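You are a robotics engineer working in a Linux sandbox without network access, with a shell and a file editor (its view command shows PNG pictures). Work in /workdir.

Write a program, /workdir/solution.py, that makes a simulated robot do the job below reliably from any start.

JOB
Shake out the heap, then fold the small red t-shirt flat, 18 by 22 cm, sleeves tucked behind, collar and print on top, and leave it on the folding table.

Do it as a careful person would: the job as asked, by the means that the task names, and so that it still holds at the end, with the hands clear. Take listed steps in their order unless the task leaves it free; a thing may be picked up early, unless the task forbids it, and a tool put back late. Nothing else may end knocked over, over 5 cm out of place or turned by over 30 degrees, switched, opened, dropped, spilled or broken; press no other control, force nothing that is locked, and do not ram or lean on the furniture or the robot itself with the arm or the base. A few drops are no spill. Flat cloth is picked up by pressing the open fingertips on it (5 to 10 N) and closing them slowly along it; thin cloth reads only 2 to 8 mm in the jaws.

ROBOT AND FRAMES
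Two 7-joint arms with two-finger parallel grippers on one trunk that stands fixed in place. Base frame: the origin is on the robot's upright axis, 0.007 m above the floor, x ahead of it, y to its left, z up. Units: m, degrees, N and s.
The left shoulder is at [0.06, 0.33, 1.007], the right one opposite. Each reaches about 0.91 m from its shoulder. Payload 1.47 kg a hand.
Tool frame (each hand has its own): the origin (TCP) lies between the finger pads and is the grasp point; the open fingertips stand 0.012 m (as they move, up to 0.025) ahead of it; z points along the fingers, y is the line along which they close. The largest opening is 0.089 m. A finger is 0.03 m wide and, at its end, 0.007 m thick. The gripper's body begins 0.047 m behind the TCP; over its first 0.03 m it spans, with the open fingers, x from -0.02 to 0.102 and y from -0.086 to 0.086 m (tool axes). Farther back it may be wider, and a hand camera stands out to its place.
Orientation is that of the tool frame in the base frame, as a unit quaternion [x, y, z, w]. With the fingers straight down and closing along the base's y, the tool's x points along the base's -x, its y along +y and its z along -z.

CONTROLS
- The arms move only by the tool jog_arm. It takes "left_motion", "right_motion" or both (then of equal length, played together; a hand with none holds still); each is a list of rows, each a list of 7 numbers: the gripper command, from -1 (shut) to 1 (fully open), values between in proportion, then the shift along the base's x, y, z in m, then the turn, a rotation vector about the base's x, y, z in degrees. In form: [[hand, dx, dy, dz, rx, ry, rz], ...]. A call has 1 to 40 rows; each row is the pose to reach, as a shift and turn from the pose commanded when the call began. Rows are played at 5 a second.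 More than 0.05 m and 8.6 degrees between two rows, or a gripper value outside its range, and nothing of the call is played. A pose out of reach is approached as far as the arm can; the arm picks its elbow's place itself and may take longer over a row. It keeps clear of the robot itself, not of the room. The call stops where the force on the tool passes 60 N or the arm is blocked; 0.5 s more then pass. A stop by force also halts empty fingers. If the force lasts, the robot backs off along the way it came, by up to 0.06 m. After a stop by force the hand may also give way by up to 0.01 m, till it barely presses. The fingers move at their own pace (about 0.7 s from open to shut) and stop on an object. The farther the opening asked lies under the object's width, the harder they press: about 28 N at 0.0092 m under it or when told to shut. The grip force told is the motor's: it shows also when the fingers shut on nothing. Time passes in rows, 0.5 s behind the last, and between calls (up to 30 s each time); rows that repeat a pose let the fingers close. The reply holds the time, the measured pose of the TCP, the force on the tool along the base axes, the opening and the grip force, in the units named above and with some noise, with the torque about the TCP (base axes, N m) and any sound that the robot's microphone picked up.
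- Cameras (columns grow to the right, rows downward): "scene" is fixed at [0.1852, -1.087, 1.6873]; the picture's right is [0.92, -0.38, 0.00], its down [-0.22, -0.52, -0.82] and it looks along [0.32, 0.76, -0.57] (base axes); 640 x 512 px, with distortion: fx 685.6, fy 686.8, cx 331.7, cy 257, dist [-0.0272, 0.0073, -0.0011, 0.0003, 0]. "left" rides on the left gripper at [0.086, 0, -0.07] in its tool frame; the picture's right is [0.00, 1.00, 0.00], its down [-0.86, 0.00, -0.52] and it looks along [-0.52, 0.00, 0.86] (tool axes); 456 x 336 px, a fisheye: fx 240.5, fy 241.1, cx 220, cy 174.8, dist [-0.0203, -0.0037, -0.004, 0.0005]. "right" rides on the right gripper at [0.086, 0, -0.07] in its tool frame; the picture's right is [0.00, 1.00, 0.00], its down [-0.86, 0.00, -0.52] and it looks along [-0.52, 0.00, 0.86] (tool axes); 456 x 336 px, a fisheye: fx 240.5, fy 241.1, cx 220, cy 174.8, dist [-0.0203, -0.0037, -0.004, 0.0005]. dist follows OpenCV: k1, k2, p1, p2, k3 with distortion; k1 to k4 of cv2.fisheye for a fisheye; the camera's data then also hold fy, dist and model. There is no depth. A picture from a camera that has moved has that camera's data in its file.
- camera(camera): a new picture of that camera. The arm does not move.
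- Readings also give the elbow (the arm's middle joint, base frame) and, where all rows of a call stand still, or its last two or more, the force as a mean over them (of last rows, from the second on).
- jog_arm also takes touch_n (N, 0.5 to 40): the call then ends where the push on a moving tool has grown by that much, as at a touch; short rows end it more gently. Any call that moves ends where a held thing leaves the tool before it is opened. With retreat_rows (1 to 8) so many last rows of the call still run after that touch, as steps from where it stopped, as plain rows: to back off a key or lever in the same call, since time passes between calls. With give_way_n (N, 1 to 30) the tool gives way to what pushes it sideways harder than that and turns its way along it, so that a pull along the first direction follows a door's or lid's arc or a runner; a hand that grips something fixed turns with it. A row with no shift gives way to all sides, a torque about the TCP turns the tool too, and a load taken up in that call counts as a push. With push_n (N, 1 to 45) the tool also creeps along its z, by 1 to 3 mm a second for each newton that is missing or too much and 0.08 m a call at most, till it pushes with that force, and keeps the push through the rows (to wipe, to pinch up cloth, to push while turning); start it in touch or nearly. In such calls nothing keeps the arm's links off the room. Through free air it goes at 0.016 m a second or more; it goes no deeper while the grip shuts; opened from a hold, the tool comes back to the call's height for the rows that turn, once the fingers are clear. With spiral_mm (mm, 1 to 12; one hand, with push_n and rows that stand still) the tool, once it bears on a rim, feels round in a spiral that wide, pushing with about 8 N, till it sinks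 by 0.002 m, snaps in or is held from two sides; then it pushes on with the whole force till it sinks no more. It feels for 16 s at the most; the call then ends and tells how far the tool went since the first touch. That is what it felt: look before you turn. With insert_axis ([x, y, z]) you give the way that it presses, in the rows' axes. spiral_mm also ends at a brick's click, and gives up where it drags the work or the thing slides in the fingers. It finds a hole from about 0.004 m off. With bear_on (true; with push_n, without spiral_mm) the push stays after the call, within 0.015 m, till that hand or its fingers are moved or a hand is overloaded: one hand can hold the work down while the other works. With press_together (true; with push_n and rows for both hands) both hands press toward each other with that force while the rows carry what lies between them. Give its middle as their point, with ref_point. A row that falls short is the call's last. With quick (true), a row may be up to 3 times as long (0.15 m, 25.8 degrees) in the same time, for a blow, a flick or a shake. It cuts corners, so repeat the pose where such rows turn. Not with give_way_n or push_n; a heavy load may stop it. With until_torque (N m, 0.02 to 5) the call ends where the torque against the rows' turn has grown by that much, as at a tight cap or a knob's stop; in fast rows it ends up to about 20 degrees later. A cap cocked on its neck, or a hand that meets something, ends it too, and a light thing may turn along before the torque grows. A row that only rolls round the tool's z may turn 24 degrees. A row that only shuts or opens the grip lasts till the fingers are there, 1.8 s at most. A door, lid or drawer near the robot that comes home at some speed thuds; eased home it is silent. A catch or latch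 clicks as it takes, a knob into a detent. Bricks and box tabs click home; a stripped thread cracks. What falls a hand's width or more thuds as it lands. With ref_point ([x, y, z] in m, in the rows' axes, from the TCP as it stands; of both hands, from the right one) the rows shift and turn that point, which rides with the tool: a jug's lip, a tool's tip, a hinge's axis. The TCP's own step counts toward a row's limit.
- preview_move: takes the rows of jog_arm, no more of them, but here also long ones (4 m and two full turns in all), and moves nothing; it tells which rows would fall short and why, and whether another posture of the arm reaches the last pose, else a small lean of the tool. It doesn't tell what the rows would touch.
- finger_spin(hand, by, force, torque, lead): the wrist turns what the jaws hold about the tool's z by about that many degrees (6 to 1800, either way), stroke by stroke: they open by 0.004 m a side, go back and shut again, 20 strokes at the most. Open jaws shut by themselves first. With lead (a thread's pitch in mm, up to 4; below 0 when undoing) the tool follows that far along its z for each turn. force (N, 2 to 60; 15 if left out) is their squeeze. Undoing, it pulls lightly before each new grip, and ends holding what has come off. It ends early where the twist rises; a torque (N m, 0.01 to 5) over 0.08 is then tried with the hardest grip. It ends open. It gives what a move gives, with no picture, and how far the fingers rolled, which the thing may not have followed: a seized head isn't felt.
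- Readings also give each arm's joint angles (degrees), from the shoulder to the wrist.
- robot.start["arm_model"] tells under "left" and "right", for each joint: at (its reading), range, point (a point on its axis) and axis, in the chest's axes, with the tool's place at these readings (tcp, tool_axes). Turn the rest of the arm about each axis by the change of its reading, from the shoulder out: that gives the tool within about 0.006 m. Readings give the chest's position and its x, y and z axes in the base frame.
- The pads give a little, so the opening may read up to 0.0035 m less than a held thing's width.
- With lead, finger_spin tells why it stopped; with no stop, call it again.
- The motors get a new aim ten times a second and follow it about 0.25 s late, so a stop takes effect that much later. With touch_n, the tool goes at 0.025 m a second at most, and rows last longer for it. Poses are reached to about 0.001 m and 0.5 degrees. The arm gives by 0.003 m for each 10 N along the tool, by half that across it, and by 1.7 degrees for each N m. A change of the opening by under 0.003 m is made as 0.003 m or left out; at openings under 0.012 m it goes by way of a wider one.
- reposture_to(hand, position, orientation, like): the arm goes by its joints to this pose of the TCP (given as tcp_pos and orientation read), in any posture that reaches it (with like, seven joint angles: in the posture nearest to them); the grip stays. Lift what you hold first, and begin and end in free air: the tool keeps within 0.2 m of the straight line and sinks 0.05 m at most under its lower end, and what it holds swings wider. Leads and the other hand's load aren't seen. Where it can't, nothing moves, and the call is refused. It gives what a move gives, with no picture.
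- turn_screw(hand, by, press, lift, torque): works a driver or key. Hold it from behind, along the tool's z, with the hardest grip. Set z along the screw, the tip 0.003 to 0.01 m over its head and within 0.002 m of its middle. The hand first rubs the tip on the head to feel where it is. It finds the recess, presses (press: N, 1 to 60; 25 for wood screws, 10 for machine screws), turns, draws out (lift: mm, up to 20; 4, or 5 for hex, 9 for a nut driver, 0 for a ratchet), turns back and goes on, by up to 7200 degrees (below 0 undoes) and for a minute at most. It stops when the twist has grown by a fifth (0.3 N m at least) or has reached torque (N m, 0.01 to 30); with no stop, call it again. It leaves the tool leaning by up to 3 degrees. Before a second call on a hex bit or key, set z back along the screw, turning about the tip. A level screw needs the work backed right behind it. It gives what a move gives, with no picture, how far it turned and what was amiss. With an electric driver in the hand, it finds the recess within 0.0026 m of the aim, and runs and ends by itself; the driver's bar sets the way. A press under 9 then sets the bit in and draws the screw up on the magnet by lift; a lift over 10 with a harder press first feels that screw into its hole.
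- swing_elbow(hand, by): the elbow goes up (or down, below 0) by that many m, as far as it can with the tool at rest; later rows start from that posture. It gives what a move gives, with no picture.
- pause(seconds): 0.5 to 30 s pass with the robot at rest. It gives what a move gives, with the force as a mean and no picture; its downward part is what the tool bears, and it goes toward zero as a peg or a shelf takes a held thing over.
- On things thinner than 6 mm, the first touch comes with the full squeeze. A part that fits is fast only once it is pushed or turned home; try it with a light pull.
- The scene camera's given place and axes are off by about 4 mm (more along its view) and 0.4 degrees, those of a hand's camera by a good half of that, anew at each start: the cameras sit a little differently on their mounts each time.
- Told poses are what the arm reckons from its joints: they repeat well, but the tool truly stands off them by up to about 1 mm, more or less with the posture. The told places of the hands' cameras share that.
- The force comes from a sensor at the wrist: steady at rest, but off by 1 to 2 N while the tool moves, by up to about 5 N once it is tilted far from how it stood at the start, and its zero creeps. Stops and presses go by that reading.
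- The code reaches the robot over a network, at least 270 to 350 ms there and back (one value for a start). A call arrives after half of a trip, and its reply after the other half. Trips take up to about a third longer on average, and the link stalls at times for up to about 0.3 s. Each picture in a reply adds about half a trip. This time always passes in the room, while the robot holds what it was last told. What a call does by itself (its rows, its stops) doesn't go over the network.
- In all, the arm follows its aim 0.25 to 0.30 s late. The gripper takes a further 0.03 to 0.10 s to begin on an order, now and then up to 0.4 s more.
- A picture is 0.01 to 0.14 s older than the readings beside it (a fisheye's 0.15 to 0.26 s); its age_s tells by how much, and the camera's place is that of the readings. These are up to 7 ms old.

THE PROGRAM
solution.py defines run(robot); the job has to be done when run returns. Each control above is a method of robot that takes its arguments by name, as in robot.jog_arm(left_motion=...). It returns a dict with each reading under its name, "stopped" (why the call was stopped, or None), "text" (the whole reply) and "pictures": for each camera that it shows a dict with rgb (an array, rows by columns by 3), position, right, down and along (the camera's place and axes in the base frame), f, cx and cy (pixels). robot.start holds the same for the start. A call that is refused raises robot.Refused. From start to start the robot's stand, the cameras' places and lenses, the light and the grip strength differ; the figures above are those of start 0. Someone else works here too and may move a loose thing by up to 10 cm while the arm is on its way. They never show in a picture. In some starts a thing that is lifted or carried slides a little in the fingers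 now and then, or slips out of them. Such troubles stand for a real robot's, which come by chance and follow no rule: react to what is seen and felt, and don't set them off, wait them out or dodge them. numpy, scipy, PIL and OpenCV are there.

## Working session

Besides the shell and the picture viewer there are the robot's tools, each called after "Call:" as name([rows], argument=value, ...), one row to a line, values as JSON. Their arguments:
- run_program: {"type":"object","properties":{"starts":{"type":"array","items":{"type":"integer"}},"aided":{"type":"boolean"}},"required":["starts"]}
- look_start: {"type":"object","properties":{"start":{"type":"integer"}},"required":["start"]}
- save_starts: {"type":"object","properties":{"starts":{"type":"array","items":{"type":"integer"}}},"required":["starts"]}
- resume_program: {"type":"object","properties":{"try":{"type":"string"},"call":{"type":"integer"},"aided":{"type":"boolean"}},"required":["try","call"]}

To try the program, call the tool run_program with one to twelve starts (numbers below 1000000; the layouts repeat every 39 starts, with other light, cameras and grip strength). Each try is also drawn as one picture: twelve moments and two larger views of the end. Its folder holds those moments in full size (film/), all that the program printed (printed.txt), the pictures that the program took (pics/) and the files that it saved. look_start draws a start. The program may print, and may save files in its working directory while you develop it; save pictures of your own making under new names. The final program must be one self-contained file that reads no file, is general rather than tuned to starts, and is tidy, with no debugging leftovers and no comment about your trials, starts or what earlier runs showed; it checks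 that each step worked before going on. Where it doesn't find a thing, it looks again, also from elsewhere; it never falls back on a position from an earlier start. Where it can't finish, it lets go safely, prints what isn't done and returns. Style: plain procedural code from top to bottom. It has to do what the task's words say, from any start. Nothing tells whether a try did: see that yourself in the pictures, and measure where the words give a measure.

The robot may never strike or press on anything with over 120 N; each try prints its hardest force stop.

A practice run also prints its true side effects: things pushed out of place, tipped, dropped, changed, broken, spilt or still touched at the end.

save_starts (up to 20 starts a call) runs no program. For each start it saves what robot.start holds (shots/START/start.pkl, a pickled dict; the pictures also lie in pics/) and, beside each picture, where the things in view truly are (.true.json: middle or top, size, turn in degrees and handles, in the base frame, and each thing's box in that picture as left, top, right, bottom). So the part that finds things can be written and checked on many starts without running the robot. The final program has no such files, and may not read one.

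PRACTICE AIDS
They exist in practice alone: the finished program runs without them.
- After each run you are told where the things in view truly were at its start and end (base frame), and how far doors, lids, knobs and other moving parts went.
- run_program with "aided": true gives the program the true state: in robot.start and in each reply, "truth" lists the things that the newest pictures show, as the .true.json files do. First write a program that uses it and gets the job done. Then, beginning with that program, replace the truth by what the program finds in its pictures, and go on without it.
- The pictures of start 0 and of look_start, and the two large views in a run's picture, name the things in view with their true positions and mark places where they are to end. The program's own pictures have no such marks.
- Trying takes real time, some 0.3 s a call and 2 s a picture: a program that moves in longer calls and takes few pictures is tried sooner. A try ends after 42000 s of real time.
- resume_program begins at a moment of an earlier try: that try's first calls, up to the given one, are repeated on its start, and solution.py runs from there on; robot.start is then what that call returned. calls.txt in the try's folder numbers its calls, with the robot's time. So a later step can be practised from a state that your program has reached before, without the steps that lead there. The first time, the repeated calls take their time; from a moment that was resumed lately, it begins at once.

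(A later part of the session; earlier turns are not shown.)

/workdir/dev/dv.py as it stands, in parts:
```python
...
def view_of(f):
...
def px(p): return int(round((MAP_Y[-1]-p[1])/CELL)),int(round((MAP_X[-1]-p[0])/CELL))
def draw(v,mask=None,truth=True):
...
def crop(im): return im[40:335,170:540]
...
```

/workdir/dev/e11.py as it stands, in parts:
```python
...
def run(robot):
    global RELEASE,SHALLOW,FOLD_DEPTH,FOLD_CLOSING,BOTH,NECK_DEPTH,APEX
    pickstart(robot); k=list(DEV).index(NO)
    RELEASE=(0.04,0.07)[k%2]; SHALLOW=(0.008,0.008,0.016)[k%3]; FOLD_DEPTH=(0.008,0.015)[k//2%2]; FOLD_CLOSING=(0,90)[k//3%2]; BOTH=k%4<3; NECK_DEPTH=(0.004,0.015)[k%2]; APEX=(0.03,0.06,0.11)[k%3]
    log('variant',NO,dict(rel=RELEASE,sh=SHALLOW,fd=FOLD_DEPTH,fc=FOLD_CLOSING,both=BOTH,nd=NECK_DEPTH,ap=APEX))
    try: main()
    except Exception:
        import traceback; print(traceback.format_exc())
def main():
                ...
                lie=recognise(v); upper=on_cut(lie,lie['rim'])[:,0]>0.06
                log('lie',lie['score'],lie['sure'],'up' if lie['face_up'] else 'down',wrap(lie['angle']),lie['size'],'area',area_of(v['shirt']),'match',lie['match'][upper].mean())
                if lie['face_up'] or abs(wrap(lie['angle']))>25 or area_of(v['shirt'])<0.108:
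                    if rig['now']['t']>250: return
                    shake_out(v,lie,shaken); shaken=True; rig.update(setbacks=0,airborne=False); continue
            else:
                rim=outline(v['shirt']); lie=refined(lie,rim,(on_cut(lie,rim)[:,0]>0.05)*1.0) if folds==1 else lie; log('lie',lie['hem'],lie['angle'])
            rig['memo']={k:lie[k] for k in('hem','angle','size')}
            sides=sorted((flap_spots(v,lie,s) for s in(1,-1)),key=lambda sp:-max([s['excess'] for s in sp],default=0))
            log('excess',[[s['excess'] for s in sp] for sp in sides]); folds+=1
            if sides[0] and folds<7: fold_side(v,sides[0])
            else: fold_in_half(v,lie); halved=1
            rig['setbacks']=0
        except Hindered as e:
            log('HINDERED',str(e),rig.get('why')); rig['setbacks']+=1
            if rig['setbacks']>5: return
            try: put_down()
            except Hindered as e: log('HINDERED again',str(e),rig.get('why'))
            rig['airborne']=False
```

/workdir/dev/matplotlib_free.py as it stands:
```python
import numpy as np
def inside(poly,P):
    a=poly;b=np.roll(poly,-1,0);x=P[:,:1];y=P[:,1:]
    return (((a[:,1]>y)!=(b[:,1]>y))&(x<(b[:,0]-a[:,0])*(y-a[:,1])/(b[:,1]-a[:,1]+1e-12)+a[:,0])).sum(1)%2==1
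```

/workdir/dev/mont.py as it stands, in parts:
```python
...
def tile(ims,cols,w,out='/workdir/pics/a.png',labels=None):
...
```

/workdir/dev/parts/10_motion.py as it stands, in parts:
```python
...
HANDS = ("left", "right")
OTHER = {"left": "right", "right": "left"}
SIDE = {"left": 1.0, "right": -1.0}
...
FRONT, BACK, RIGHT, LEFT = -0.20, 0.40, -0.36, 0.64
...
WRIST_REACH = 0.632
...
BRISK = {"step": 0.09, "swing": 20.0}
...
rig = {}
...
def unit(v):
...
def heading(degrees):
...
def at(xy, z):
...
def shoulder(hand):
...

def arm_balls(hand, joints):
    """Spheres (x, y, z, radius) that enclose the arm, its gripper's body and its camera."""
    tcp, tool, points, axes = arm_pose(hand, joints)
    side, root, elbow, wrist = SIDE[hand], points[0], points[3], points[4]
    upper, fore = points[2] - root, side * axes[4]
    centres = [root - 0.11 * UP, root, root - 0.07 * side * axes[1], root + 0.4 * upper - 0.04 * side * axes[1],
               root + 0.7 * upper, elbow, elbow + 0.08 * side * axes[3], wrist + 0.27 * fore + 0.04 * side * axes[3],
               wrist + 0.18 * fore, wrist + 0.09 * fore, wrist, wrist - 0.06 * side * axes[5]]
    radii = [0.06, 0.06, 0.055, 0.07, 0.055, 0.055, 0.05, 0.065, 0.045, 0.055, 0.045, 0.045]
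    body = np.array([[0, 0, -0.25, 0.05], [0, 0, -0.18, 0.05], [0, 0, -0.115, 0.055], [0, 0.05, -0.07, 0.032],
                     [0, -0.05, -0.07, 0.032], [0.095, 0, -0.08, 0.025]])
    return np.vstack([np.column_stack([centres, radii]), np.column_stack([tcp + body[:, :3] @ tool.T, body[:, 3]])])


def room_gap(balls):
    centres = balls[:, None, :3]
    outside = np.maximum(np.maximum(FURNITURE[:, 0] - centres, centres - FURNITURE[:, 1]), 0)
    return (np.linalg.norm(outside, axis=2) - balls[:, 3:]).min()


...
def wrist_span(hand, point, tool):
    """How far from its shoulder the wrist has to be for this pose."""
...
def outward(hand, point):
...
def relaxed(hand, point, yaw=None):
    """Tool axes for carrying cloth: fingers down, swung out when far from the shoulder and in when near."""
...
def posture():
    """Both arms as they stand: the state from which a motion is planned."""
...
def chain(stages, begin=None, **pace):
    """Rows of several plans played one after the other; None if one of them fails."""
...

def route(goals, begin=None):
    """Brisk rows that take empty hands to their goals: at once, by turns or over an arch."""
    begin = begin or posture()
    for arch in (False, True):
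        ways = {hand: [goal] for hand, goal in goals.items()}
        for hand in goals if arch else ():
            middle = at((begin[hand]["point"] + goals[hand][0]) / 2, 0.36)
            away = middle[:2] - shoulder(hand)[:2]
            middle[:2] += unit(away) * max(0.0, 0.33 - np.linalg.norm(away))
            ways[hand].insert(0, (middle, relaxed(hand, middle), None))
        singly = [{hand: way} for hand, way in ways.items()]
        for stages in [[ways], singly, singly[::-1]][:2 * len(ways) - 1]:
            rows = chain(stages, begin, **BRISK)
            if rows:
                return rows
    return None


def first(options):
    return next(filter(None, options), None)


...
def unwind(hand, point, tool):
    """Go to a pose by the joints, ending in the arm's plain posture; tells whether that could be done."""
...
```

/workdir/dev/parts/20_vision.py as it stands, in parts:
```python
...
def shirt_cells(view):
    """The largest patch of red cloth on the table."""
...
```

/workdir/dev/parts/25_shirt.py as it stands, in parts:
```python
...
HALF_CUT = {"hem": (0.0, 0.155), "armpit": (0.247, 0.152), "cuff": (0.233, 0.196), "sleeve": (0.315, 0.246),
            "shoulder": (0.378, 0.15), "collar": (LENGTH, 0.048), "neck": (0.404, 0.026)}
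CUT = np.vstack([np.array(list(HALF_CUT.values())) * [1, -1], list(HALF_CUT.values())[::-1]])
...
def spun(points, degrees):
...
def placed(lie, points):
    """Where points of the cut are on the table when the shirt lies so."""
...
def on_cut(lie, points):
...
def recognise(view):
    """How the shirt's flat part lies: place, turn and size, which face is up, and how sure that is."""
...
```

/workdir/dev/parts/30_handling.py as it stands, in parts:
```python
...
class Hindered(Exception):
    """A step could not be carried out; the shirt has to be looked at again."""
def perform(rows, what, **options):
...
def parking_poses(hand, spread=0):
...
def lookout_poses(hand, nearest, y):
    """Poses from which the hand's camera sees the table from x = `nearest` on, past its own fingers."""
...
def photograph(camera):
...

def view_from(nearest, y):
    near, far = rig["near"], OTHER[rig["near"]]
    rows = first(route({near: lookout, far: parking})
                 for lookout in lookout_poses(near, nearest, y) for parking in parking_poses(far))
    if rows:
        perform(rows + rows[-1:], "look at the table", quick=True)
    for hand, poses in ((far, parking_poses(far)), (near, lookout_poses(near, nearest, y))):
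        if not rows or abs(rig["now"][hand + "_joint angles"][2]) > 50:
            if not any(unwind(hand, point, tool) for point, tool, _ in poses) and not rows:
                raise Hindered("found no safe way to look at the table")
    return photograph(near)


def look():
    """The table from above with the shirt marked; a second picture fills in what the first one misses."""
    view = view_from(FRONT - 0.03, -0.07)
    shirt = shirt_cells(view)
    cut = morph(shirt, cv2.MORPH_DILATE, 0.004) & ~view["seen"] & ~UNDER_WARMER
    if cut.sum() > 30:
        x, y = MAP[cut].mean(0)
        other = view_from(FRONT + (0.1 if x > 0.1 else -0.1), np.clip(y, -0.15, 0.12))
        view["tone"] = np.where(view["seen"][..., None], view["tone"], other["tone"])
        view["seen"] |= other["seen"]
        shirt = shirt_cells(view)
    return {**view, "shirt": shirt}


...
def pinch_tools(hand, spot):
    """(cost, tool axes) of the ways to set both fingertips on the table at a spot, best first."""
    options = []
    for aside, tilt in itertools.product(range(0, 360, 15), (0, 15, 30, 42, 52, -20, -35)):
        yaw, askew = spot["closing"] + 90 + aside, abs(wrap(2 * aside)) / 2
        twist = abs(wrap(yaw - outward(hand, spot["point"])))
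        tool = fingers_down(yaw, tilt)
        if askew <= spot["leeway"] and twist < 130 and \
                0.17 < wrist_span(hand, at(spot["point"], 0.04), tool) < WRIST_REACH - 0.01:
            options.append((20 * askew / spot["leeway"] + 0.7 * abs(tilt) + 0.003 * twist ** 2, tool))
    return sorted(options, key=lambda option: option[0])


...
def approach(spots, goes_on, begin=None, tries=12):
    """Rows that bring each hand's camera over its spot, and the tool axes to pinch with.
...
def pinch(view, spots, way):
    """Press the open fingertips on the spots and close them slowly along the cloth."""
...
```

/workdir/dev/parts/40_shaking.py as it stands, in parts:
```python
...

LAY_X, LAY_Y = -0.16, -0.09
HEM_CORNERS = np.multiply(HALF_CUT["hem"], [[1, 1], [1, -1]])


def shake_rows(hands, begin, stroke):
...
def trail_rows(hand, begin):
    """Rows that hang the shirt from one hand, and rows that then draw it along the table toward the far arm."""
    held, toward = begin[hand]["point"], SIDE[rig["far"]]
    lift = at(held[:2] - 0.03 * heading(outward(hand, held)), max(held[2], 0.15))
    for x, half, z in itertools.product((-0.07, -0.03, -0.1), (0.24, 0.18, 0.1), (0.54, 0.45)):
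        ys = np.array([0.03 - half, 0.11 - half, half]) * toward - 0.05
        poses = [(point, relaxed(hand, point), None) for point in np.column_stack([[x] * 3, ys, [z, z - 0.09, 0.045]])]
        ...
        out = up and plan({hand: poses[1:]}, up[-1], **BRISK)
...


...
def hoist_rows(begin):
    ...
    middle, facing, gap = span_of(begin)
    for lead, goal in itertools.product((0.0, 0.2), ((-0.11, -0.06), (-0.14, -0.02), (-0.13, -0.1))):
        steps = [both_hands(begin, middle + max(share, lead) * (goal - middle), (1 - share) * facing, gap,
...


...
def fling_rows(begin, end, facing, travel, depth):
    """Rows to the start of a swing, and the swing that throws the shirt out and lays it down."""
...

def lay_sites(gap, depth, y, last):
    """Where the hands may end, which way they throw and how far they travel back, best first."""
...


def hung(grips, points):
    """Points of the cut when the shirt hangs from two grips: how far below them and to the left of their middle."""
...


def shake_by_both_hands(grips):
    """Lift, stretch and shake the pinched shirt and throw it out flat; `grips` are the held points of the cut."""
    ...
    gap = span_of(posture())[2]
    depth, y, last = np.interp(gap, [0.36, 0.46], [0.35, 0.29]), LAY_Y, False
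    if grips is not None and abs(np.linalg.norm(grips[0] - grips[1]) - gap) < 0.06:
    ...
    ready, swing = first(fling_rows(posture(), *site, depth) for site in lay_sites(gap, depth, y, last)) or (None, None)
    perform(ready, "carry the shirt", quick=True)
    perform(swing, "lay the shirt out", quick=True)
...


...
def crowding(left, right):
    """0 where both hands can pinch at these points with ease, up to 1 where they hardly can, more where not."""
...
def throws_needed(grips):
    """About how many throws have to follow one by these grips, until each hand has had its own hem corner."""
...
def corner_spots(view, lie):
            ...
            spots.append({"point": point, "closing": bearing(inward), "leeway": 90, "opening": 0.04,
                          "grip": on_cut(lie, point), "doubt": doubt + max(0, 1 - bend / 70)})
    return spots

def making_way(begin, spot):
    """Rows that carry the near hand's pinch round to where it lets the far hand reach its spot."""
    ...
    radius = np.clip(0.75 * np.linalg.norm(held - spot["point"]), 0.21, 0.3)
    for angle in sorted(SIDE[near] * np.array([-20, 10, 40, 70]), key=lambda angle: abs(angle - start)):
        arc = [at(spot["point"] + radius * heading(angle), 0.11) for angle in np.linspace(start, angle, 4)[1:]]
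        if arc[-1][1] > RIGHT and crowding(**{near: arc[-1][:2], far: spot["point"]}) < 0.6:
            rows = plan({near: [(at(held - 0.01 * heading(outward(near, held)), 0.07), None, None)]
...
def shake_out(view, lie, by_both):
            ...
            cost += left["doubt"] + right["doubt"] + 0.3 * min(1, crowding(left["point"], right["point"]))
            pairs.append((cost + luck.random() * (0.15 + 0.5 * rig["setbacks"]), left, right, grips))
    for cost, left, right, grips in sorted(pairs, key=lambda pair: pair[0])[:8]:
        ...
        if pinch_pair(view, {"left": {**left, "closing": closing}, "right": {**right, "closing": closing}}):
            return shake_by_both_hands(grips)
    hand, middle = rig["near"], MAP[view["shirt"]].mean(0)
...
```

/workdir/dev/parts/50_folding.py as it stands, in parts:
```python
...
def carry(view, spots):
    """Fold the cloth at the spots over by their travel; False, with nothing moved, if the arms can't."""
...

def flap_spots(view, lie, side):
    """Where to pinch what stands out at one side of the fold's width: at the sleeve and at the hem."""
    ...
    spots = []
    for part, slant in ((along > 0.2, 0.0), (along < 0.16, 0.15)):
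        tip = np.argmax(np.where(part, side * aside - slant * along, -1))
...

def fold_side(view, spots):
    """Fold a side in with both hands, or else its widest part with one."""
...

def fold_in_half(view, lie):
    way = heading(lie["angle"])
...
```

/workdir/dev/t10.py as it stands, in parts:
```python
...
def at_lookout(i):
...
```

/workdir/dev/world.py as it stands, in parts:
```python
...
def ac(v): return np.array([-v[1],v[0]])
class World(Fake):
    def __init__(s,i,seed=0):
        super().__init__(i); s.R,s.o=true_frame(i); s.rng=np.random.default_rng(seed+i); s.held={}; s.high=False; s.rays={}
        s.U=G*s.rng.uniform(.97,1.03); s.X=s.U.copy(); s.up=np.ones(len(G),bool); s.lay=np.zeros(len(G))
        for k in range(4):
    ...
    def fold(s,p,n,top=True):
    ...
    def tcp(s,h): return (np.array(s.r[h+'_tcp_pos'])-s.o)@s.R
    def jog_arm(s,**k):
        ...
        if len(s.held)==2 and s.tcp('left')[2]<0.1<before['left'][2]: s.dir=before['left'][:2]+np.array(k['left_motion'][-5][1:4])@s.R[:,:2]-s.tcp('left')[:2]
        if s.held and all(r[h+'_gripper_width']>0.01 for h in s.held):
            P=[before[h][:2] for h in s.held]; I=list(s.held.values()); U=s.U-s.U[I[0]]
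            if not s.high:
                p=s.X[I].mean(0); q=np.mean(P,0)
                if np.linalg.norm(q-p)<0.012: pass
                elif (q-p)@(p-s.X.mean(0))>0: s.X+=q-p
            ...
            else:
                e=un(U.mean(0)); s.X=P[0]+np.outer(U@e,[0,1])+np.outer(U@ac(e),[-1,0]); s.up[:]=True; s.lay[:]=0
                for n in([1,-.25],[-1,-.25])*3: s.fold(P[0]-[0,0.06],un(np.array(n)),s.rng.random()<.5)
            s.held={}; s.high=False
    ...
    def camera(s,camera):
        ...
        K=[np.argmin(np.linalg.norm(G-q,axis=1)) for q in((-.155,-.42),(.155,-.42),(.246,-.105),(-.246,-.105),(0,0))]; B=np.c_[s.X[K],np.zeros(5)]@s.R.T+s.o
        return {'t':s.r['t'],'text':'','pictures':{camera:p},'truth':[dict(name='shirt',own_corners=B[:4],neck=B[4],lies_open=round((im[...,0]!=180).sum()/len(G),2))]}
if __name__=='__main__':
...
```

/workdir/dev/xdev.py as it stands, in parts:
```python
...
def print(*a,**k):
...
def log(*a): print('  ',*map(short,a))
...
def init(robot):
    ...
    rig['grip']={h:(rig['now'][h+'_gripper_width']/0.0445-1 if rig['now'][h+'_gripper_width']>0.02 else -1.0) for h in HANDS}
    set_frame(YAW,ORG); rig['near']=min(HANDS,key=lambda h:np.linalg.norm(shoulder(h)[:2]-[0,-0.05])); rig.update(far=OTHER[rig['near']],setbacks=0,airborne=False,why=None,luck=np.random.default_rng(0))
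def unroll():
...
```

```bash
cd /workdir/dev; python3 - <<'EOF'
s=open('parts/10_motion.py').read()
a=s.index('def route('); b=s.index('def first(')
s=s[:a]+'''def route(goals, begin=None, detours=0):
    """Brisk rows that take empty hands to their goals, at once or by turns: straight, over an arch or by a detour."""
    begin = begin or posture()
    for attempt in range(2 + detours):
        ways = {hand: [goal] for hand, goal in goals.items()}
        for hand in goals if attempt else ():
            middle = at((begin[hand]["point"] + goals[hand][0]) / 2, 0.34)
            if middle[0] > -0.15:
                middle[1] = min(middle[1], 0.0)
            if attempt > 1:
                middle = begin[hand]["point"] + rig["luck"].uniform([-0.25, -0.25, -0.05], [0.1, 0.2, 0.2])
            away = middle[:2] - shoulder(hand)[:2]
            middle = at(middle[:2] + unit(away) * max(0.0, 0.3 - np.linalg.norm(away)), max(middle[2], 0.14))
            ways[hand].insert(0, (middle, relaxed(hand, middle), None))
        singly = [{hand: way} for hand, way in ways.items()]
        for stages in [[ways], singly, singly[::-1]][:2 * len(ways) - 1]:
            rows = chain(stages, begin, **BRISK)
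            if rows:
                return rows
    return None


'''+s[b:]
s=s.replace('''def arm_balls(hand, joints):
    """Spheres (x, y, z, radius) that enclose the arm, its gripper's body and its camera."""''','''def gripper_balls(tcp, tool):
    """Spheres (x, y, z, radius) that enclose a gripper's body and its camera."""
    body = np.array([[0, 0, -0.25, 0.05], [0, 0, -0.18, 0.05], [0, 0, -0.115, 0.055], [0, 0.05, -0.07, 0.032],
                     [0, -0.05, -0.07, 0.032], [0.095, 0, -0.08, 0.025]])
    return np.column_stack([tcp + body[:, :3] @ tool.T, body[:, 3]])


def arm_balls(hand, joints):
    """Spheres that enclose an arm with its gripper."""''')
a=s.index("    body = np.array([[0, 0, -0.25",s.index('def arm_balls')); b=s.index('def room_gap')
s=s[:a]+"    return np.vstack([np.column_stack([centres, radii]), gripper_balls(tcp, tool)])\n\n\n"+s[b:]
open('parts/10_motion.py','w').write(s)

s=open('parts/30_handling.py').read()
a=s.index('def view_from'); b=s.index('def look()')
s=s[:a]+'''def view_from(nearest, y):
    """Park the far arm, raise the near one over the table and take its picture."""
    poses = {rig["far"]: list(parking_poses(rig["far"])), rig["near"]: list(lookout_poses(rig["near"], nearest, y))}
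    rows = first(route(dict(zip(poses, pair))) for pair in itertools.product(*[some[:6] for some in poses.values()]))
    if rows:
        perform(rows + rows[-1:], "look at the table", quick=True)
    for hand, options in poses.items():
        if rows and abs(rig["now"][hand + "_joint angles"][2]) < 25:
            continue
        single = None if rows else first(route({hand: pose}, detours=10) for pose in options)
        if single:
            perform(single + single[-1:], "look at the table", quick=True)
        elif not any(unwind(hand, point, tool) for point, tool, _ in options) and not rows and hand == rig["near"]:
            raise Hindered("found no safe way to look at the table")
    return photograph(rig["near"])


'''+s[b:]
s=s.replace('''        if askew <= spot["leeway"] and twist < 130 and \\
                0.17 < wrist_span(hand, at(spot["point"], 0.04), tool) < WRIST_REACH - 0.01:
            options.append(''','''        if askew > spot["leeway"] or twist > 130 or not 0.17 < wrist_span(hand, point, tool) < WRIST_REACH - 0.01:
            continue
        balls = gripper_balls(point, tool)
        forearm = balls[0] + np.outer([0.08, 0.16], [*-heading(outward(hand, balls[0])), 0.3, 0.1])
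        if room_gap(np.vstack([balls, forearm])) > 0.02:
            options.append(''').replace('''    options = []
    for aside, tilt''','''    options, point = [], at(spot["point"], 0.04)
    for aside, tilt''')
open('parts/30_handling.py','w').write(s)

s=open('parts/40_shaking.py').read()
s=s.replace("LAY_X, LAY_Y = -0.16, -0.09","LAY_X = -0.16")
s=s.replace('held, toward = begin[hand]["point"], SIDE[rig["far"]]','held, side = begin[hand]["point"], SIDE[rig["far"]]')
s=s.replace("for x, half, z in itertools.product((-0.07, -0.03, -0.1), (0.24, 0.18, 0.1), (0.54, 0.45)):","for half, z, toward, x in itertools.product((0.23, 0.15), (0.54, 0.45), (side, -side), (-0.07, -0.1)):")
a=s.index('def lay_sites'); b=s.index('def hung')
s=s[:a]+'''def lay_sites(gap, depth, wanted, last):
    """Where the hands may end, which way they throw and how far they travel back, best first.

    The `wanted` points of the hanging shirt should land where they are easy to pinch."""
    sites = []
    for facing, y in itertools.product((0, 15, -15), np.arange(-0.22, 0.07, 0.02)):
        half = gap / 2 * heading(facing + 90)
        end = np.array([LAY_X + abs(half[0]), y])
        places = np.vstack([end + spun(wanted, facing), end + half, end - half])
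        awkward = np.maximum(-0.31 - places[:, 1], places[:, 1] - np.interp(places[:, 0], [-0.1, 0], [0.2, 0.09]))
        beyond = np.linalg.norm(end + SIDE[rig["near"]] * half - shoulder(rig["far"])[:2]) - 0.8
        cost = 40 * (awkward.clip(0) ** 2).sum() + (0.02 * abs(facing) if last else 0.003 * abs(facing) + 2 * max(beyond, 0))
        for travel in np.arange(0, 0.25, 0.03):
            if all(np.linalg.norm(at(end + travel * heading(facing) + SIDE[hand] * half, min(depth + 0.09, 0.47))
                                  - shoulder(hand)) < 0.89 for hand in HANDS):
                sites.append((cost - travel, end, facing, travel))
    return [site[1:] for site in sorted(sites, key=lambda site: site[0])]


'''+s[b:]
a=s.index('    depth, y, last ='); b=s.index('    perform(ready')
s=s[:a]+'''    depth, wanted, last = np.interp(gap, [0.36, 0.46], [0.35, 0.29]), [(0.25, 0.2), (0.25, -0.2)], False
    if grips is not None and abs(np.linalg.norm(grips[0] - grips[1]) - gap) < 0.06:
        depth, last = max(hung(grips, CUT)[:, 0].max(), 0.27), throws_needed(grips) < 1
        wanted = hung(grips, SLEEVE_TIPS if last else HEM_CORNERS)
    sites = lay_sites(gap, depth, wanted, last)
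    ready, swing = first(fling_rows(posture(), *site, depth) for site in sites) or (None, None)
'''+s[b:]
s=s.replace('[[1, 1], [1, -1]])\n','[[1, 1], [1, -1]])\nSLEEVE_TIPS = np.multiply(HALF_CUT["sleeve"], [[1, 1], [1, -1]])\n')
s=s.replace("(-0.14, -0.02), (-0.13, -0.1))","(-0.14, -0.02), (-0.13, -0.1), (-0.2, -0.06))")
open('parts/40_shaking.py','w').write(s)
EOF
cat > wt.sh <<'EOF'
#!/bin/bash
rm -rf /tmp/fake/w_start*; export OMP_NUM_THREADS=1 OPENBLAS_NUM_THREADS=1
echo "$@" | xargs -n1 -P2 timeout 200 python3 world.py
python3 brief.py /tmp/fake/w_start*
EOF
cat > brief.py <<'EOF'
"""one line per run"""
import sys,re
import numpy as np
M={'H':(0,.155),'A':(.247,.152),'C':(.233,.196),'T':(.315,.246),'S':(.378,.15),'N':(.42,.048)}
def name(g):
    d,k=min((np.hypot(g[0]-x,abs(g[1])-y),k) for k,(x,y) in M.items()); return (k if d<0.06 else '?')+'rl'[g[1]>0]
for d in sorted(sys.argv[1:],key=lambda d:int(d.split('start')[-1])):
    out=[];pend=None;n=0;t=''
    for l in open(d+'/log.txt'):
        w=l.split()
        if not w: continue
        if w[0]=='==': out.append(f"|{w[3][1:]}"); t=w[2]; n=0
        elif w[0]=='pair':
            m=re.search(r'(\[\[.*\]\])',l); pend=''.join(map(name,eval(m.group(1)))) if m else '??'; pend='-'*n+pend; n+=1
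        elif w[0]=='carry': out.append(('F2' if l.count(':(')==2 else 'F1') if w[-1]=='True' else '.')
        elif len(w)>1 and w[1]=='pinch' and pend: out.append(pend+('s' if l.count(']w')==1 else '')); pend=None
        elif w[0]=='HINDERED': out.append('!<'+' '.join(w[1:]).replace('found no safe way to','nw')[:70]+'>')
        elif w[0] in('rect','GONE','STOPPED','done','Not') or 'Error' in w[0]: out.append(l.strip()[:60])
    print(d.split('start')[-1],t,' '.join(out))
EOF
chmod +x wt.sh; python3 mk.py e11.py 0 1 2 3 4 5 6 7 8 10 11 20; ./wt.sh 0 1 2 3 4 5 6 7 8 10 11 20
```

```text
0 254s |.2 |.48 NrHl !<did not get the shirt onto the table (left room [-0.017, 0.178, 0.197]> |.74 CrHl !<did not get the shirt onto the table (left room [0.08, 0.123, 0.3])> |.84 -NlHr !<did not get the shirt onto the table (left room [0.11, 0.113, 0.323])> |.75 TrHl |.81 NrTr |.02 TlHl |.02 HlHr |.02 HlHr |.02 HlHr |.02 HlHr |.02
1 255s |.23 |.47 --SrHr |.81 -NlHl |.83 -NlHl |.88 -NlHl |.88 -NlHl |.93 -SlHl |.96 -SlHl |.99 HlHrs |.01 F2 |.79 F2 |.58 F1 |.3 rect [0.2, 0.21] |.3 rect [0.2, 0.21]
2 251s |.15 |.44 |.43 |.45 |.43 |.42 |.45 |.43 |.43 |.43 |.43 |.43 |.43 |.43 |.45
3 193s |.18 |.26 ?? |.73 ------Sl?l |.75 --TrSl |.89 --HlTl |.96 HlHrs |.96 F1 |.76 F1 |.55 F1 |.28 rect [0.192, 0.208] |.28 rect [0.192, 0.208]
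4 151s |.28 |.41 ?? |.68 HlTl |.06 |.06 HrHls |.06 F2 |.83 . . . . F1 |.62 F1 |.33 rect [0.208, 0.216] |.33 rect [0.208, 0.216]
5 157s |.18 |.39 ?? !<did not get the shirt onto the table (left room [0.02, 0.19, 0.284])> |.72 HlTl |.04 HlHrs |.04 F2 |.82 . . . . F1 |.61 F1 |.32 rect [0.214, 0.204] |.32 rect [0.214, 0.204]
6 151s |.32 |.47 ??s |.75 TrHr |.01 HrHl |.01 F2 |.8 F2 |.58 F1 |.3 rect [0.2, 0.21] |.3 rect [0.2, 0.21]
7 269s |.24 |.48 ??s |.48 ??s |.48 -?rHl |.77 -NrHl |.74 NrHl |.73 NrHl |.74 NrHl |.73 NrHl |.74 NrHl |.74 NrHl |.73 NrHl |.73 NrHl |.74
8 280s |.21 |.23 ?? !<did not get the shirt onto the table (left room [0.08, 0.143, 0.309])> |.72 ----?rNl !<did not get the shirt onto the table (left room [0.05, 0.145, 0.267])> |.67 -HlNr !<did not get the shirt onto the table (left room [-0.055, 0.218, 0.121]> |.7 -------Hl?rs |.4 ?? !<did not get the shirt onto the table (left room [0.08, 0.148, 0.304])> |.78 --HlNr !<did not get the shirt onto the table (left room [0.05, 0.15, 0.268])> |.7 -------Hl?rs |.4 ?? !<did not get the shirt onto the table (left room [0.093, 0.122, 0.304])> |.78 |.78 HlCl |.98 -HrHls |.99
10 267s |.2 |.42 ?? |.72 --TrNl |.03 HrTrs |.06 HlHrs |.06 HlHr |.06 HlHr |.06 HlHr |.06 HlHr |.06 HlHr |.06 HlHr |.06 HlHr |.06
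11 251s |.22 |.39 |.4 |.38 |.38 |.4 |.39 |.39 |.4 |.4 |.39 |.4 |.39 |.39 |.38
20 254s |.25 |.46 --SrHrs |.46 --SrHrs |.46 --HrSrs |.46 --HrSrs |.46 --SrHrs |.46 ------??s |.46 --SrHrs |.46 --HrSrs |.46 --SrHrs |.46 ------??s |.46 --HrSrs |.46 --HrSrs |.46 --HrSrs |.46
```

```bash
cd /workdir/dev; W=/tmp/fake/w_start; t(){ ls $W$1/s*_top_* | sed -n "$2p"; }; python3 - $(t 1 4) $(t 1 7) $(t 2 3) $(t 3 3) $(t 7 6) $(t 10 8) $(t 20 3) $(t 0 9) $(t 4 6) $(t 8 4) <<'EOF'
from dv import *
ims=[]
for f in sys.argv[1:]:
    v=view_of(f); v['shirt']=shirt_cells(v); L=recognise(v); im=draw(v)
    cv2.polylines(im,[np.array([px(p) for p in placed(L,CUT)])],True,(255,0,0) if L['face_up'] else (0,160,0),1); ims.append(crop(im))
tile(ims,5,280,labels=[f.split('start')[-1][:8] for f in sys.argv[1:]])
EOF
sed -n 6,16p ${W}20/log.txt | cut -c1-150; tail -9 ${W}10/log.txt | cut -c1-150;  grep carry ${W}4/log.txt ${W}5/log.txt | cut -c17-200
```

```text
== s003 24s 0.46
   lie 0.281 True down 75.285 1.002 area 0.064 match 0.339
   pair 4.221 [-0.097, 0.18] [-0.008, 0.562] [[-0.028, -0.143], [0.364, -0.132]]
   pair 4.225 [-0.097, 0.18] [-0.036, 0.597] [[-0.028, -0.143], [0.391, -0.096]]
   pair 4.252 [-0.008, 0.562] [-0.097, 0.18] [[0.364, -0.132], [-0.028, -0.143]]
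31s/1 pinch r[-0.097, 0.182, 0.041]w3.0
40s/1 let_go r[-0.1, 0.18, 0.165]w28.0
== s005 42s 0.46
   lie 0.281 True down 75.285 1.002 area 0.064 match 0.339
   pair 4.170 [-0.097, 0.18] [-0.036, 0.597] [[-0.028, -0.143], [0.391, -0.096]]
   pair 4.221 [-0.097, 0.18] [-0.008, 0.562] [[-0.028, -0.143], [0.364, -0.132]]
== s043 246s 1.06
   lie 1.701 True up -0.335 1.014 area 0.145 match 0.972
   pair 0.225 [-0.154, 0.047] [-0.156, -0.253] [[0.008, 0.149], [0.008, -0.148]]
253s/12 pinch l[-0.156, 0.049, 0.041]w3.0 r[-0.158, -0.255, 0.045]w3.0
256s/12 stretch l[-0.11, 0.102, 0.43]w3.0 r[-0.11, -0.222, 0.43]w3.0
259s/12 stretch l[-0.11, 0.112, 0.43]w3.0 r[-0.11, -0.232, 0.43]w3.0
265s/12 let_go l[-0.18, 0.05, 0.19]w28.0 r[-0.18, -0.29, 0.19]w28.0
== s047 267s 1.06
   lie 1.701 True up 0.075 1.014 area 0.145 match 0.972
t4/log.txt:   carry {left:([-0.149, -0.22] [-0.001, 0.109]) right:([0.157, -0.308] [-0.002, 0.289])} True
t4/log.txt:   carry {left:([-0.151, 0.082] [0.001, -0.109]) right:([0.153, 0.172] [0.003, -0.283])} (arms [0.157, -0.021, 0.157])
t4/log.txt:   carry {left:([0.153, 0.172] [0.003, -0.283]) right:([-0.151, 0.082] [0.001, -0.109])} (arms [0.157, -0.021, 0.157])
t4/log.txt:   carry {right:([0.153, 0.172] [0.003, -0.283])} (arms [0.157, -0.021, 0.157])
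t4/log.txt:   carry {left:([0.153, 0.172] [0.003, -0.283])} (arms [0.157, -0.021, 0.157])
t4/log.txt:   carry {right:([-0.151, 0.082] [0.001, -0.109])} True
t4/log.txt:   carry {right:([0.246, -0.065] [-0.387, -0.004])} True
t5/log.txt:   carry {left:([0.145, 0.132] [0.002, -0.286]) right:([-0.158, 0.04] [0.001, -0.107])} True
t5/log.txt:   carry {left:([0.148, -0.344] [-0.002, 0.28]) right:([-0.157, -0.259] [-0.001, 0.107])} (arms [-0.159, -0.095, 0.156])
t5/log.txt:   carry {left:([-0.157, -0.259] [-0.001, 0.107]) right:([0.148, -0.344] [-0.002, 0.28])} (arms [-0.159, -0.095, 0.156])
t5/log.txt:   carry {left:([0.148, -0.344] [-0.002, 0.28])} (arms [-0.159, -0.095, 0.156])
t5/log.txt:   carry {right:([0.148, -0.344] [-0.002, 0.28])} (arms [-0.159, -0.095, 0.156])
t5/log.txt:   carry {left:([-0.157, -0.259] [-0.001, 0.107])} True
t5/log.txt:   carry {left:([0.225, -0.107] [-0.361, -0.003])} True
```

View /workdir/pics/a.png

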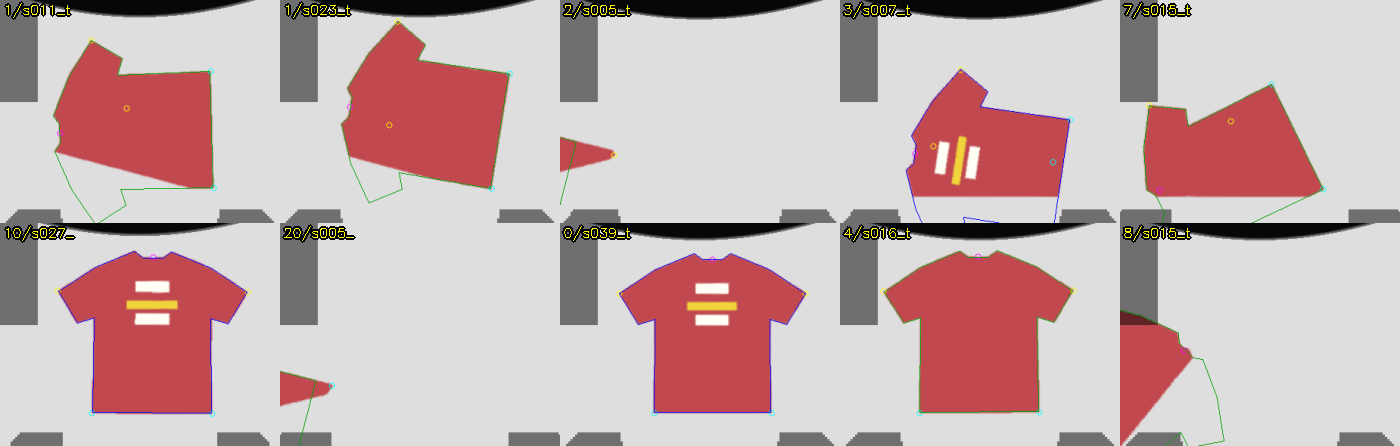

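```bash
cd /workdir/dev; python3 - <<'EOF'
s=open('world.py').read()
s=s.replace("if s.held and all(r[h+'_gripper_width']>0.01 for h in s.held):\n            P=[before[h][:2] for h in s.held]",
"""opened=[h for h in s.held if r[h+'_gripper_width']>0.01]
        if len(opened)==1<len(s.held): del s.held[opened[0]]; opened=[]
        if s.held and (opened or (s.high and all(s.tcp(h)[2]<0.1 for h in s.held))):
            P=[(before[h] if opened else s.tcp(h))[:2] for h in s.held]; tw=np.sign(before[list(s.held)[0]][1]-P[0][1]+1e-9)""")
s=s.replace("np.outer(U@e,[0,1])+np.outer(U@ac(e),[-1,0])","tw*(np.outer(U@e,[0,1])+np.outer(U@ac(e),[-1,0]))").replace("for n in([1,-.25],[-1,-.25])*3: s.fold(P[0]-[0,0.06]","for n in([1,-.25*tw],[-1,-.25*tw])*3: s.fold(P[0]-[0,0.06*tw]")
s=s.replace("s.held={}; s.high=False\n        return r","s.held={} if opened else s.held; s.high=False\n        return r")
s=s.replace("(im[...,0]!=180).sum()/len(G),2)","(im[...,0]!=180).sum()/len(G)*0.9,2)")
open('world.py','w').write(s)
s=open('parts/40_shaking.py').read()
s=s.replace('"grip": on_cut(lie, point), "doubt"','"grip": on_cut(lie, point) * [1, -1 if lie["face_up"] else 1],\n                          "doubt"')
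s=s.replace("arc[-1][1] > RIGHT and","arc[-1][1] > RIGHT - 0.08 and")
s=s.replace('''        cost = 40 * (awkward.clip(0) ** 2).sum() + (0.02 * abs(facing) if last else 0.003 * abs(facing) + 2 * max(beyond, 0))
''','''        cost = 40 * (awkward.clip(0) ** 2).sum() + 0.003 * abs(facing)
        cost = 5 * cost if last else cost + 2 * max(beyond, 0) + 0.1 * min(crowding(*places[:2]), 1)
''')
s=s.replace('''            pairs.append((cost + luck''','''            if lie["sure"]:
                cost += 0.4 * sum(np.abs(grips - earlier).max() < 0.05 for earlier in rig["tried"])
            pairs.append((cost + luck''').replace('''            return shake_by_both_hands(grips)''','''            rig["tried"] += [] if grips is None else [grips]
            return shake_by_both_hands(grips)''')
open('parts/40_shaking.py','w').write(s)
s=open('parts/50_folding.py').read()
s=s.replace("def flap_spots(view, lie, side):","def flap_spots(view, lie, side, lower=0.0):").replace("((along > 0.2, 0.0),","((along > 0.22, lower),")
a=s.index('def fold_side'); b=s.index('def fold_in_half')
s=s[:a]+'''def fold_side(view, lie, side):
    """Fold a side in with both hands, or else its widest part with one."""
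    pairs, singles = [], []
    for lower in LOWER:
        spots = flap_spots(view, lie, side, lower)
        pairs += [dict(zip(HANDS, pair)) for pair in itertools.permutations(spots, 2)
                  if BOTH and crowding(pair[0]["point"], pair[1]["point"]) < 1]
        singles += [{hand: spot} for spot in spots for hand in (rig["near"], rig["far"])]
    singles.sort(key=lambda single: -first(single.values())["excess"])
    if not any(carry(view, option) for option in pairs + singles):
        raise Hindered("could not reach the shirt's side")


'''+s[b:]
open('parts/50_folding.py','w').write(s)
s=open('e11.py').read()
a=s.index("            sides=sorted"); b=s.index("            else: fold_in_half")
s=s[:a]+'''            E={s:[sp['excess'] for sp in flap_spots(v,lie,s)] for s in(1,-1)}; side=max(E,key=lambda s:max(E[s],default=0))
            log('excess',E); folds+=1
            if E[side] and folds<7: fold_side(v,lie,side)
'''+s[b:]
s=s.replace("NECK_DEPTH,APEX\n","NECK_DEPTH,APEX,LOWER\n").replace("    log('variant',NO,dict(","    LOWER=((0,1),(1,0))[k%5==4]\n    log('variant',NO,dict(lo=LOWER,")
open('e11.py','w').write(s)
EOF
sed -i "s/setbacks=0,airborne=False,why/setbacks=0,tried=[],airborne=False,why/" xdev.py
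python3 mk.py e11.py 0 1 2 3 4 5 6 7 8 10 11 20; ./wt.sh 0 1 2 3 4 5 6 7 8 10 11 20 39 41 42 44 46 47 50 59
```

```text
0 155s |.18 |.43 ----NlHr |.66 HlHrs |.92 HlHrs |.92 . F2 |.73 F2 |.53 F1 |.28 rect [0.205, 0.211] !<nw reach the shirt (right reach [-0.154, -0.071, 0.377])> |.28 rect [0.205, 0.212]
1 138s |.21 |.43 --SrHr |.73 HlHrs |.91 F2 |.72 F2 |.53 F1 !<nw look at the table (right reach [-0.176, -0.03, 0.182])> !<nw look at the table (right reach [-0.157, -0.01, 0.338])> !<nw look at the table (right reach [-0.164, -0.016, 0.406])> |.27 rect [0.202, 0.21] |.27 rect [0.202, 0.21]
2 192s |.14 |.39 ?? |.39 ?? |.59 ---?lTls |.52 HrHls |.88 F2 |.7 . . . . F1 |.53 F1 |.44 F1 |.24 rect [0.21, 0.186] |.24 rect [0.21, 0.186]
3 250s |.16 |.23 ?? |.66 -TlSr |.48 HlAl |.52 TlSr |.39 ?? |.78 NrTr |.86 HrTr |.49 HrHl |.84 F1 |.67 F1 |.49 F1 |.26 rect [0.212, 0.193] |.26 rect [0.212, 0.193]
4 158s |.25 |.37 ?? |.61 HlTl |.95 |.95 HlHrs |.96 |.96 F2 |.75 |.75 F2 |.55 |.55 F1 |.29 rect [0.206, 0.22] |.29 rect [0.206, 0.22]
5 259s |.16 |.35 ?? |.65 --NrHrs |.8 HlHr |.5 TlHl |.94 HrHl |.49 CrHr |.93 HlHr |.5 ClHls |.93 HrHl |.48 CrHr |.93
6 253s |.28 |.42 ??s |.68 TrHr |.53 TlTr |.74 HrTr |.91 HlHr |.48 TlHl |.91 HrHl |.48 CrHr |.91 HlHr |.48 ClHls |.91
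7 263s |.21 |.43 HrNl |.38 ---??s |.44 ?? |.36 ---??s |.44 Hr?r |.44 ----?rCls |.42 ?? |.74 TlTr |.76 TlHl |.92 -ClHl |.92 --ClHl |.92 --TlHl |.53
8 124s |.19 |.21 ?? |.65 HrHl |.89 F2 |.71 . . F1 |.51 F1 |.26 rect [0.198, 0.208] |.26 rect [0.198, 0.208]
10 291s |.18 |.38 ?? |.65 --TrNl |.56 HlTl |.55 TlTr |.42 HlCl |.64 TrTl |.41 ?? |.89 NrTr |.96 HrTr |.55 |.55 ?rHl |.87 F2 |.67 F2 |.5 F1 |.27 rect [0.218, 0.205] |.27 rect [0.218, 0.205]
11 235s |.2 |.35 ?? |.53 HlTls |.5 TlTr |.68 HlCl |.56 TlNr |.85 TlHl |.87 HlHr |.87 F2 |.69 F2 |.51 F1 |.26 rect [0.199, 0.209] |.26 rect [0.199, 0.209]
20 143s |.22 |.42 ?? |.71 HlTl |.88 HlHr |.88 F1 |.7 F1 |.5 F1 |.26 rect [0.196, 0.211] |.26 rect [0.196, 0.211]
39 225s |.21 |.43 NlSrs |.89 HrHl |.91 HlHrs |.48 HrCrs |.91 HlHrs |.91 . . F2 |.72 F2 |.52 F1 !<nw look at the table (right reach [-0.096, -0.131, 0.146])> !<nw look at the table (right reach [-0.172, -0.104, 0.318])> |.27 rect [0.202, 0.211] |.27 rect [0.202, 0.211]
41 264s |.16 |.23 ?? |.62 ---?rCl |.44 ?? |.6 ---?lTl |.86 HlHrs |.45 HrTr |.86 HrHl |.45 HrTr |.5 --?lHr |.73 HlTl |.5 --?lHr |.73
42 232s |.25 |.37 ?? |.61 -TlNr |.57 ClNls |.7 --HlTl |.55 |.55 HrHl |.94 HlHrs |.96 |.96 F1 |.74 |.74 F1 |.53 |.53 F1 |.28 rect [0.198, 0.221] |.28 rect [0.198, 0.221]
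44 215s |.28 |.42 ?? |.69 HlHr |.47 TlHls |.91 HrHl |.48 CrHr |.91 HlHr |.91 F2 |.72 F1 |.53 F1 |.27 rect [0.2, 0.211] |.27 rect [0.2, 0.211]
46 257s |.19 |.21 ?? |.61 NlHl |.75 NrHl |.6 NlHl |.75 NrHl |.63 NlHl |.76 -NrCl |.79 ------NrHl |.63 NrCr |.49 ?? |.57 NrTl |.87
47 265s |.21 |.42 ?? |.71 TrTl |.41 ?? |.69 HrHls |.95 -HlTls |.55 |.55 TlNrs |.41 ?? !<nw lift the shirt (left room [-0.177, 0.113, 0.261])> |.41 ?? |.49 ArNl |.77 HrHl |.49
50 141s |.22 |.41 ?? |.71 HlTl |.88 HlHr |.88 F2 |.7 F2 |.51 F1 |.26 rect [0.199, 0.209] |.26 rect [0.199, 0.209]
59 265s |.22 |.41 ?? |.75 CrHr |.93 --TrHr |.54 ---?rTl |.58 ArHl |.78 ---TrTl |.4 -------??s |.41 ?? |.42 -------??s |.35 ?? |.39 -??s |.41 ?? |.75
```

```bash
cd /workdir/dev; python3 - <<'EOF'
s=open('world.py').read()
s=s.replace("if np.linalg.norm(q-p)<0.012: pass","if np.linalg.norm(q-p)<0.012 or getattr(s,'laid',0): pass")
s=s.replace("s.held={} if opened else s.held;","s.laid=not opened; s.held={} if opened else s.held;")
open('world.py','w').write(s)
EOF
./wt.sh 0 1 2 3 5 6 7 8; W=/tmp/fake/w_start; cat > fv.py <<'EOF'
from dv import *
ims=[]
for f in sys.argv[3:]:
    v=view_of(f); v['shirt']=shirt_cells(v); L=recognise(v); im=draw(v)
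    cv2.polylines(im,[np.array([px(p) for p in placed(L,CUT)])],True,(255,0,0) if L['face_up'] else (0,160,0),1); ims.append(crop(im))
tile(ims,int(sys.argv[1]),int(sys.argv[2]),labels=[f.split('start')[-1][:8] for f in sys.argv[3:]])
EOF
python3 fv.py 10 190 ${W}6/s*_top* ${W}7/s*_top*
```

```text
0 161s |.18 |.43 ----NlHr |.66 HlHrs |.92 HlHrs |.92 . F2 |.73 F2 |.54 F1 |.28 rect [0.205, 0.211] |.28 rect [0.205, 0.211]
1 130s |.21 |.43 --SrHr |.73 HlHrs |.91 F2 |.72 F2 |.53 F1 |.27 rect [0.203, 0.211] |.27 rect [0.203, 0.211]
2 162s |.14 |.39 ?? |.68 -TlTr |.72 TlHl |.88 HlHr |.88 . . F1 |.7 F2 |.51 F1 |.26 rect [0.212, 0.196] |.26 rect [0.212, 0.196]
3 184s |.16 |.23 ?? |.66 -----Sr?r |.68 -TlSr |.8 HrTr |.86 HlHr |.86 F1 |.68 F1 |.5 F1 |.26 rect [0.194, 0.211] |.26 rect [0.194, 0.211]
5 154s |.16 |.35 ?? |.65 --NrHrs |.8 HlHr |.94 F1 |.73 F2 |.53 F1 |.28 rect [0.201, 0.216] |.28 rect [0.201, 0.216]
6 155s |.28 |.42 ??s |.68 TrHr |.91 HlHr |.91 |.91 F2 |.72 |.72 F1 |.52 |.52 F1 |.27 rect [0.198, 0.21] |.27 rect [0.198, 0.21]
7 254s |.21 |.43 HrNl |.66 HlHr |.92 -HrHl |.92 ---HrHl |.92 ---HrHl |.92 ---HrHl |.92 -----HrHl |.92 -----HrHl |.92 -----HrNr |.79 HrNr |.79 HrNl |.67
8 132s |.19 |.21 ?? |.65 HrHl |.89 F2 |.71 . . . . F1 |.53 F1 |.43 F1 |.24 rect [0.208, 0.19] |.24 rect [0.208, 0.19]
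```

View /workdir/pics/a.png

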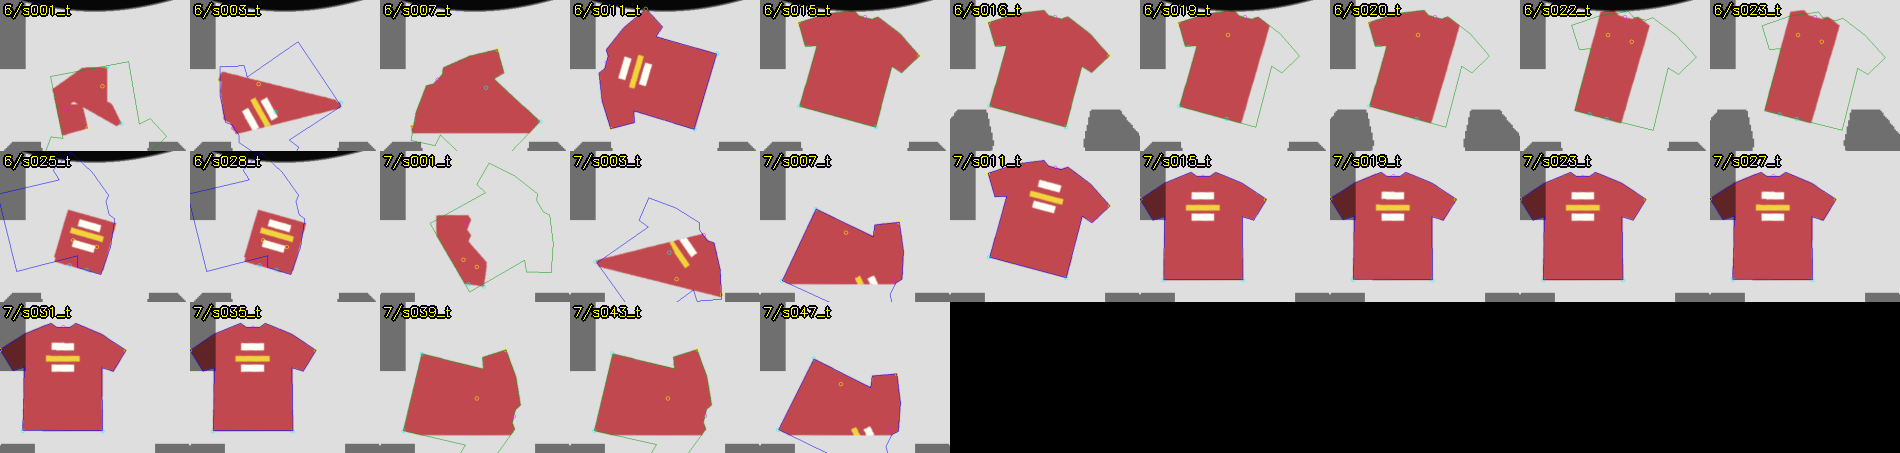

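```bash
cd /workdir/dev; sed -i 's/np.array(\[-20, 10, 40, 70\])/np.array([-20, 10, 40, 70, 95])/; s/itertools.product((0, 15, -15), np.arange(-0.22/itertools.product((0,) if last else (0, 15, -15), np.arange(-0.22/' parts/40_shaking.py
cat > t13.py <<'EOF'
from t10 import *
RELEASE=0.04
for i in (0,8,3,5,7,20,2,11):
  at_lookout(i); near=rig['near']; far=rig['far']=OTHER[near]; out=[]
  for y in (-0.2,-0.16,-0.12,-0.08,-0.04,0,0.04):
    P={h:dict(point=np.array([-0.16,y-SIDE[h]*0.145]),closing=90,leeway=90,opening=0.04) for h in HANDS}; t=time.time(); rig['why']=None
    if not pinch_tools(far,P[far]): out.append(f'{y}:far'); continue
    w=approach({near:P[near]},lambda s:making_way(s,P[far]),tries=2)
    out.append(f"{y}:{'ok' if w else str(rig['why'][:-1])}{time.time()-t:.0f}s")
  print(i,*out)
EOF
python3 t13.py
```

```text
0 -0.2:far -0.16:('arms',)0s -0.12:ok0s -0.08:('arms',)0s -0.04:('arms',)0s 0:('arms',)0s 0.04:('arms',)0s
8 -0.2:far -0.16:far -0.12:('arms',)0s -0.08:ok0s -0.04:ok0s 0:('arms',)1s 0.04:ok0s
3 -0.2:ok0s -0.16:ok0s -0.12:ok0s -0.08:ok0s -0.04:('arms',)0s 0:('left', 'room')0s 0.04:('left', 'room')0s
5 -0.2:ok0s -0.16:ok0s -0.12:ok0s -0.08:ok0s -0.04:ok0s 0:('arms',)0s 0.04:('left', 'room')0s
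7 -0.2:far -0.16:far -0.12:far -0.08:far -0.04:far 0:('arms',)1s 0.04:('arms',)1sTraceback (most recent call last):
  File "/workdir/dev/t13.py", line 9, in <module>
    out.append(f"{y}:{'ok' if w else str(rig['why'][:-1])}{time.time()-t:.0f}s")
                                         ~~~~~~~~~~^^^^^
TypeError: 'NoneType' object is not subscriptable
```

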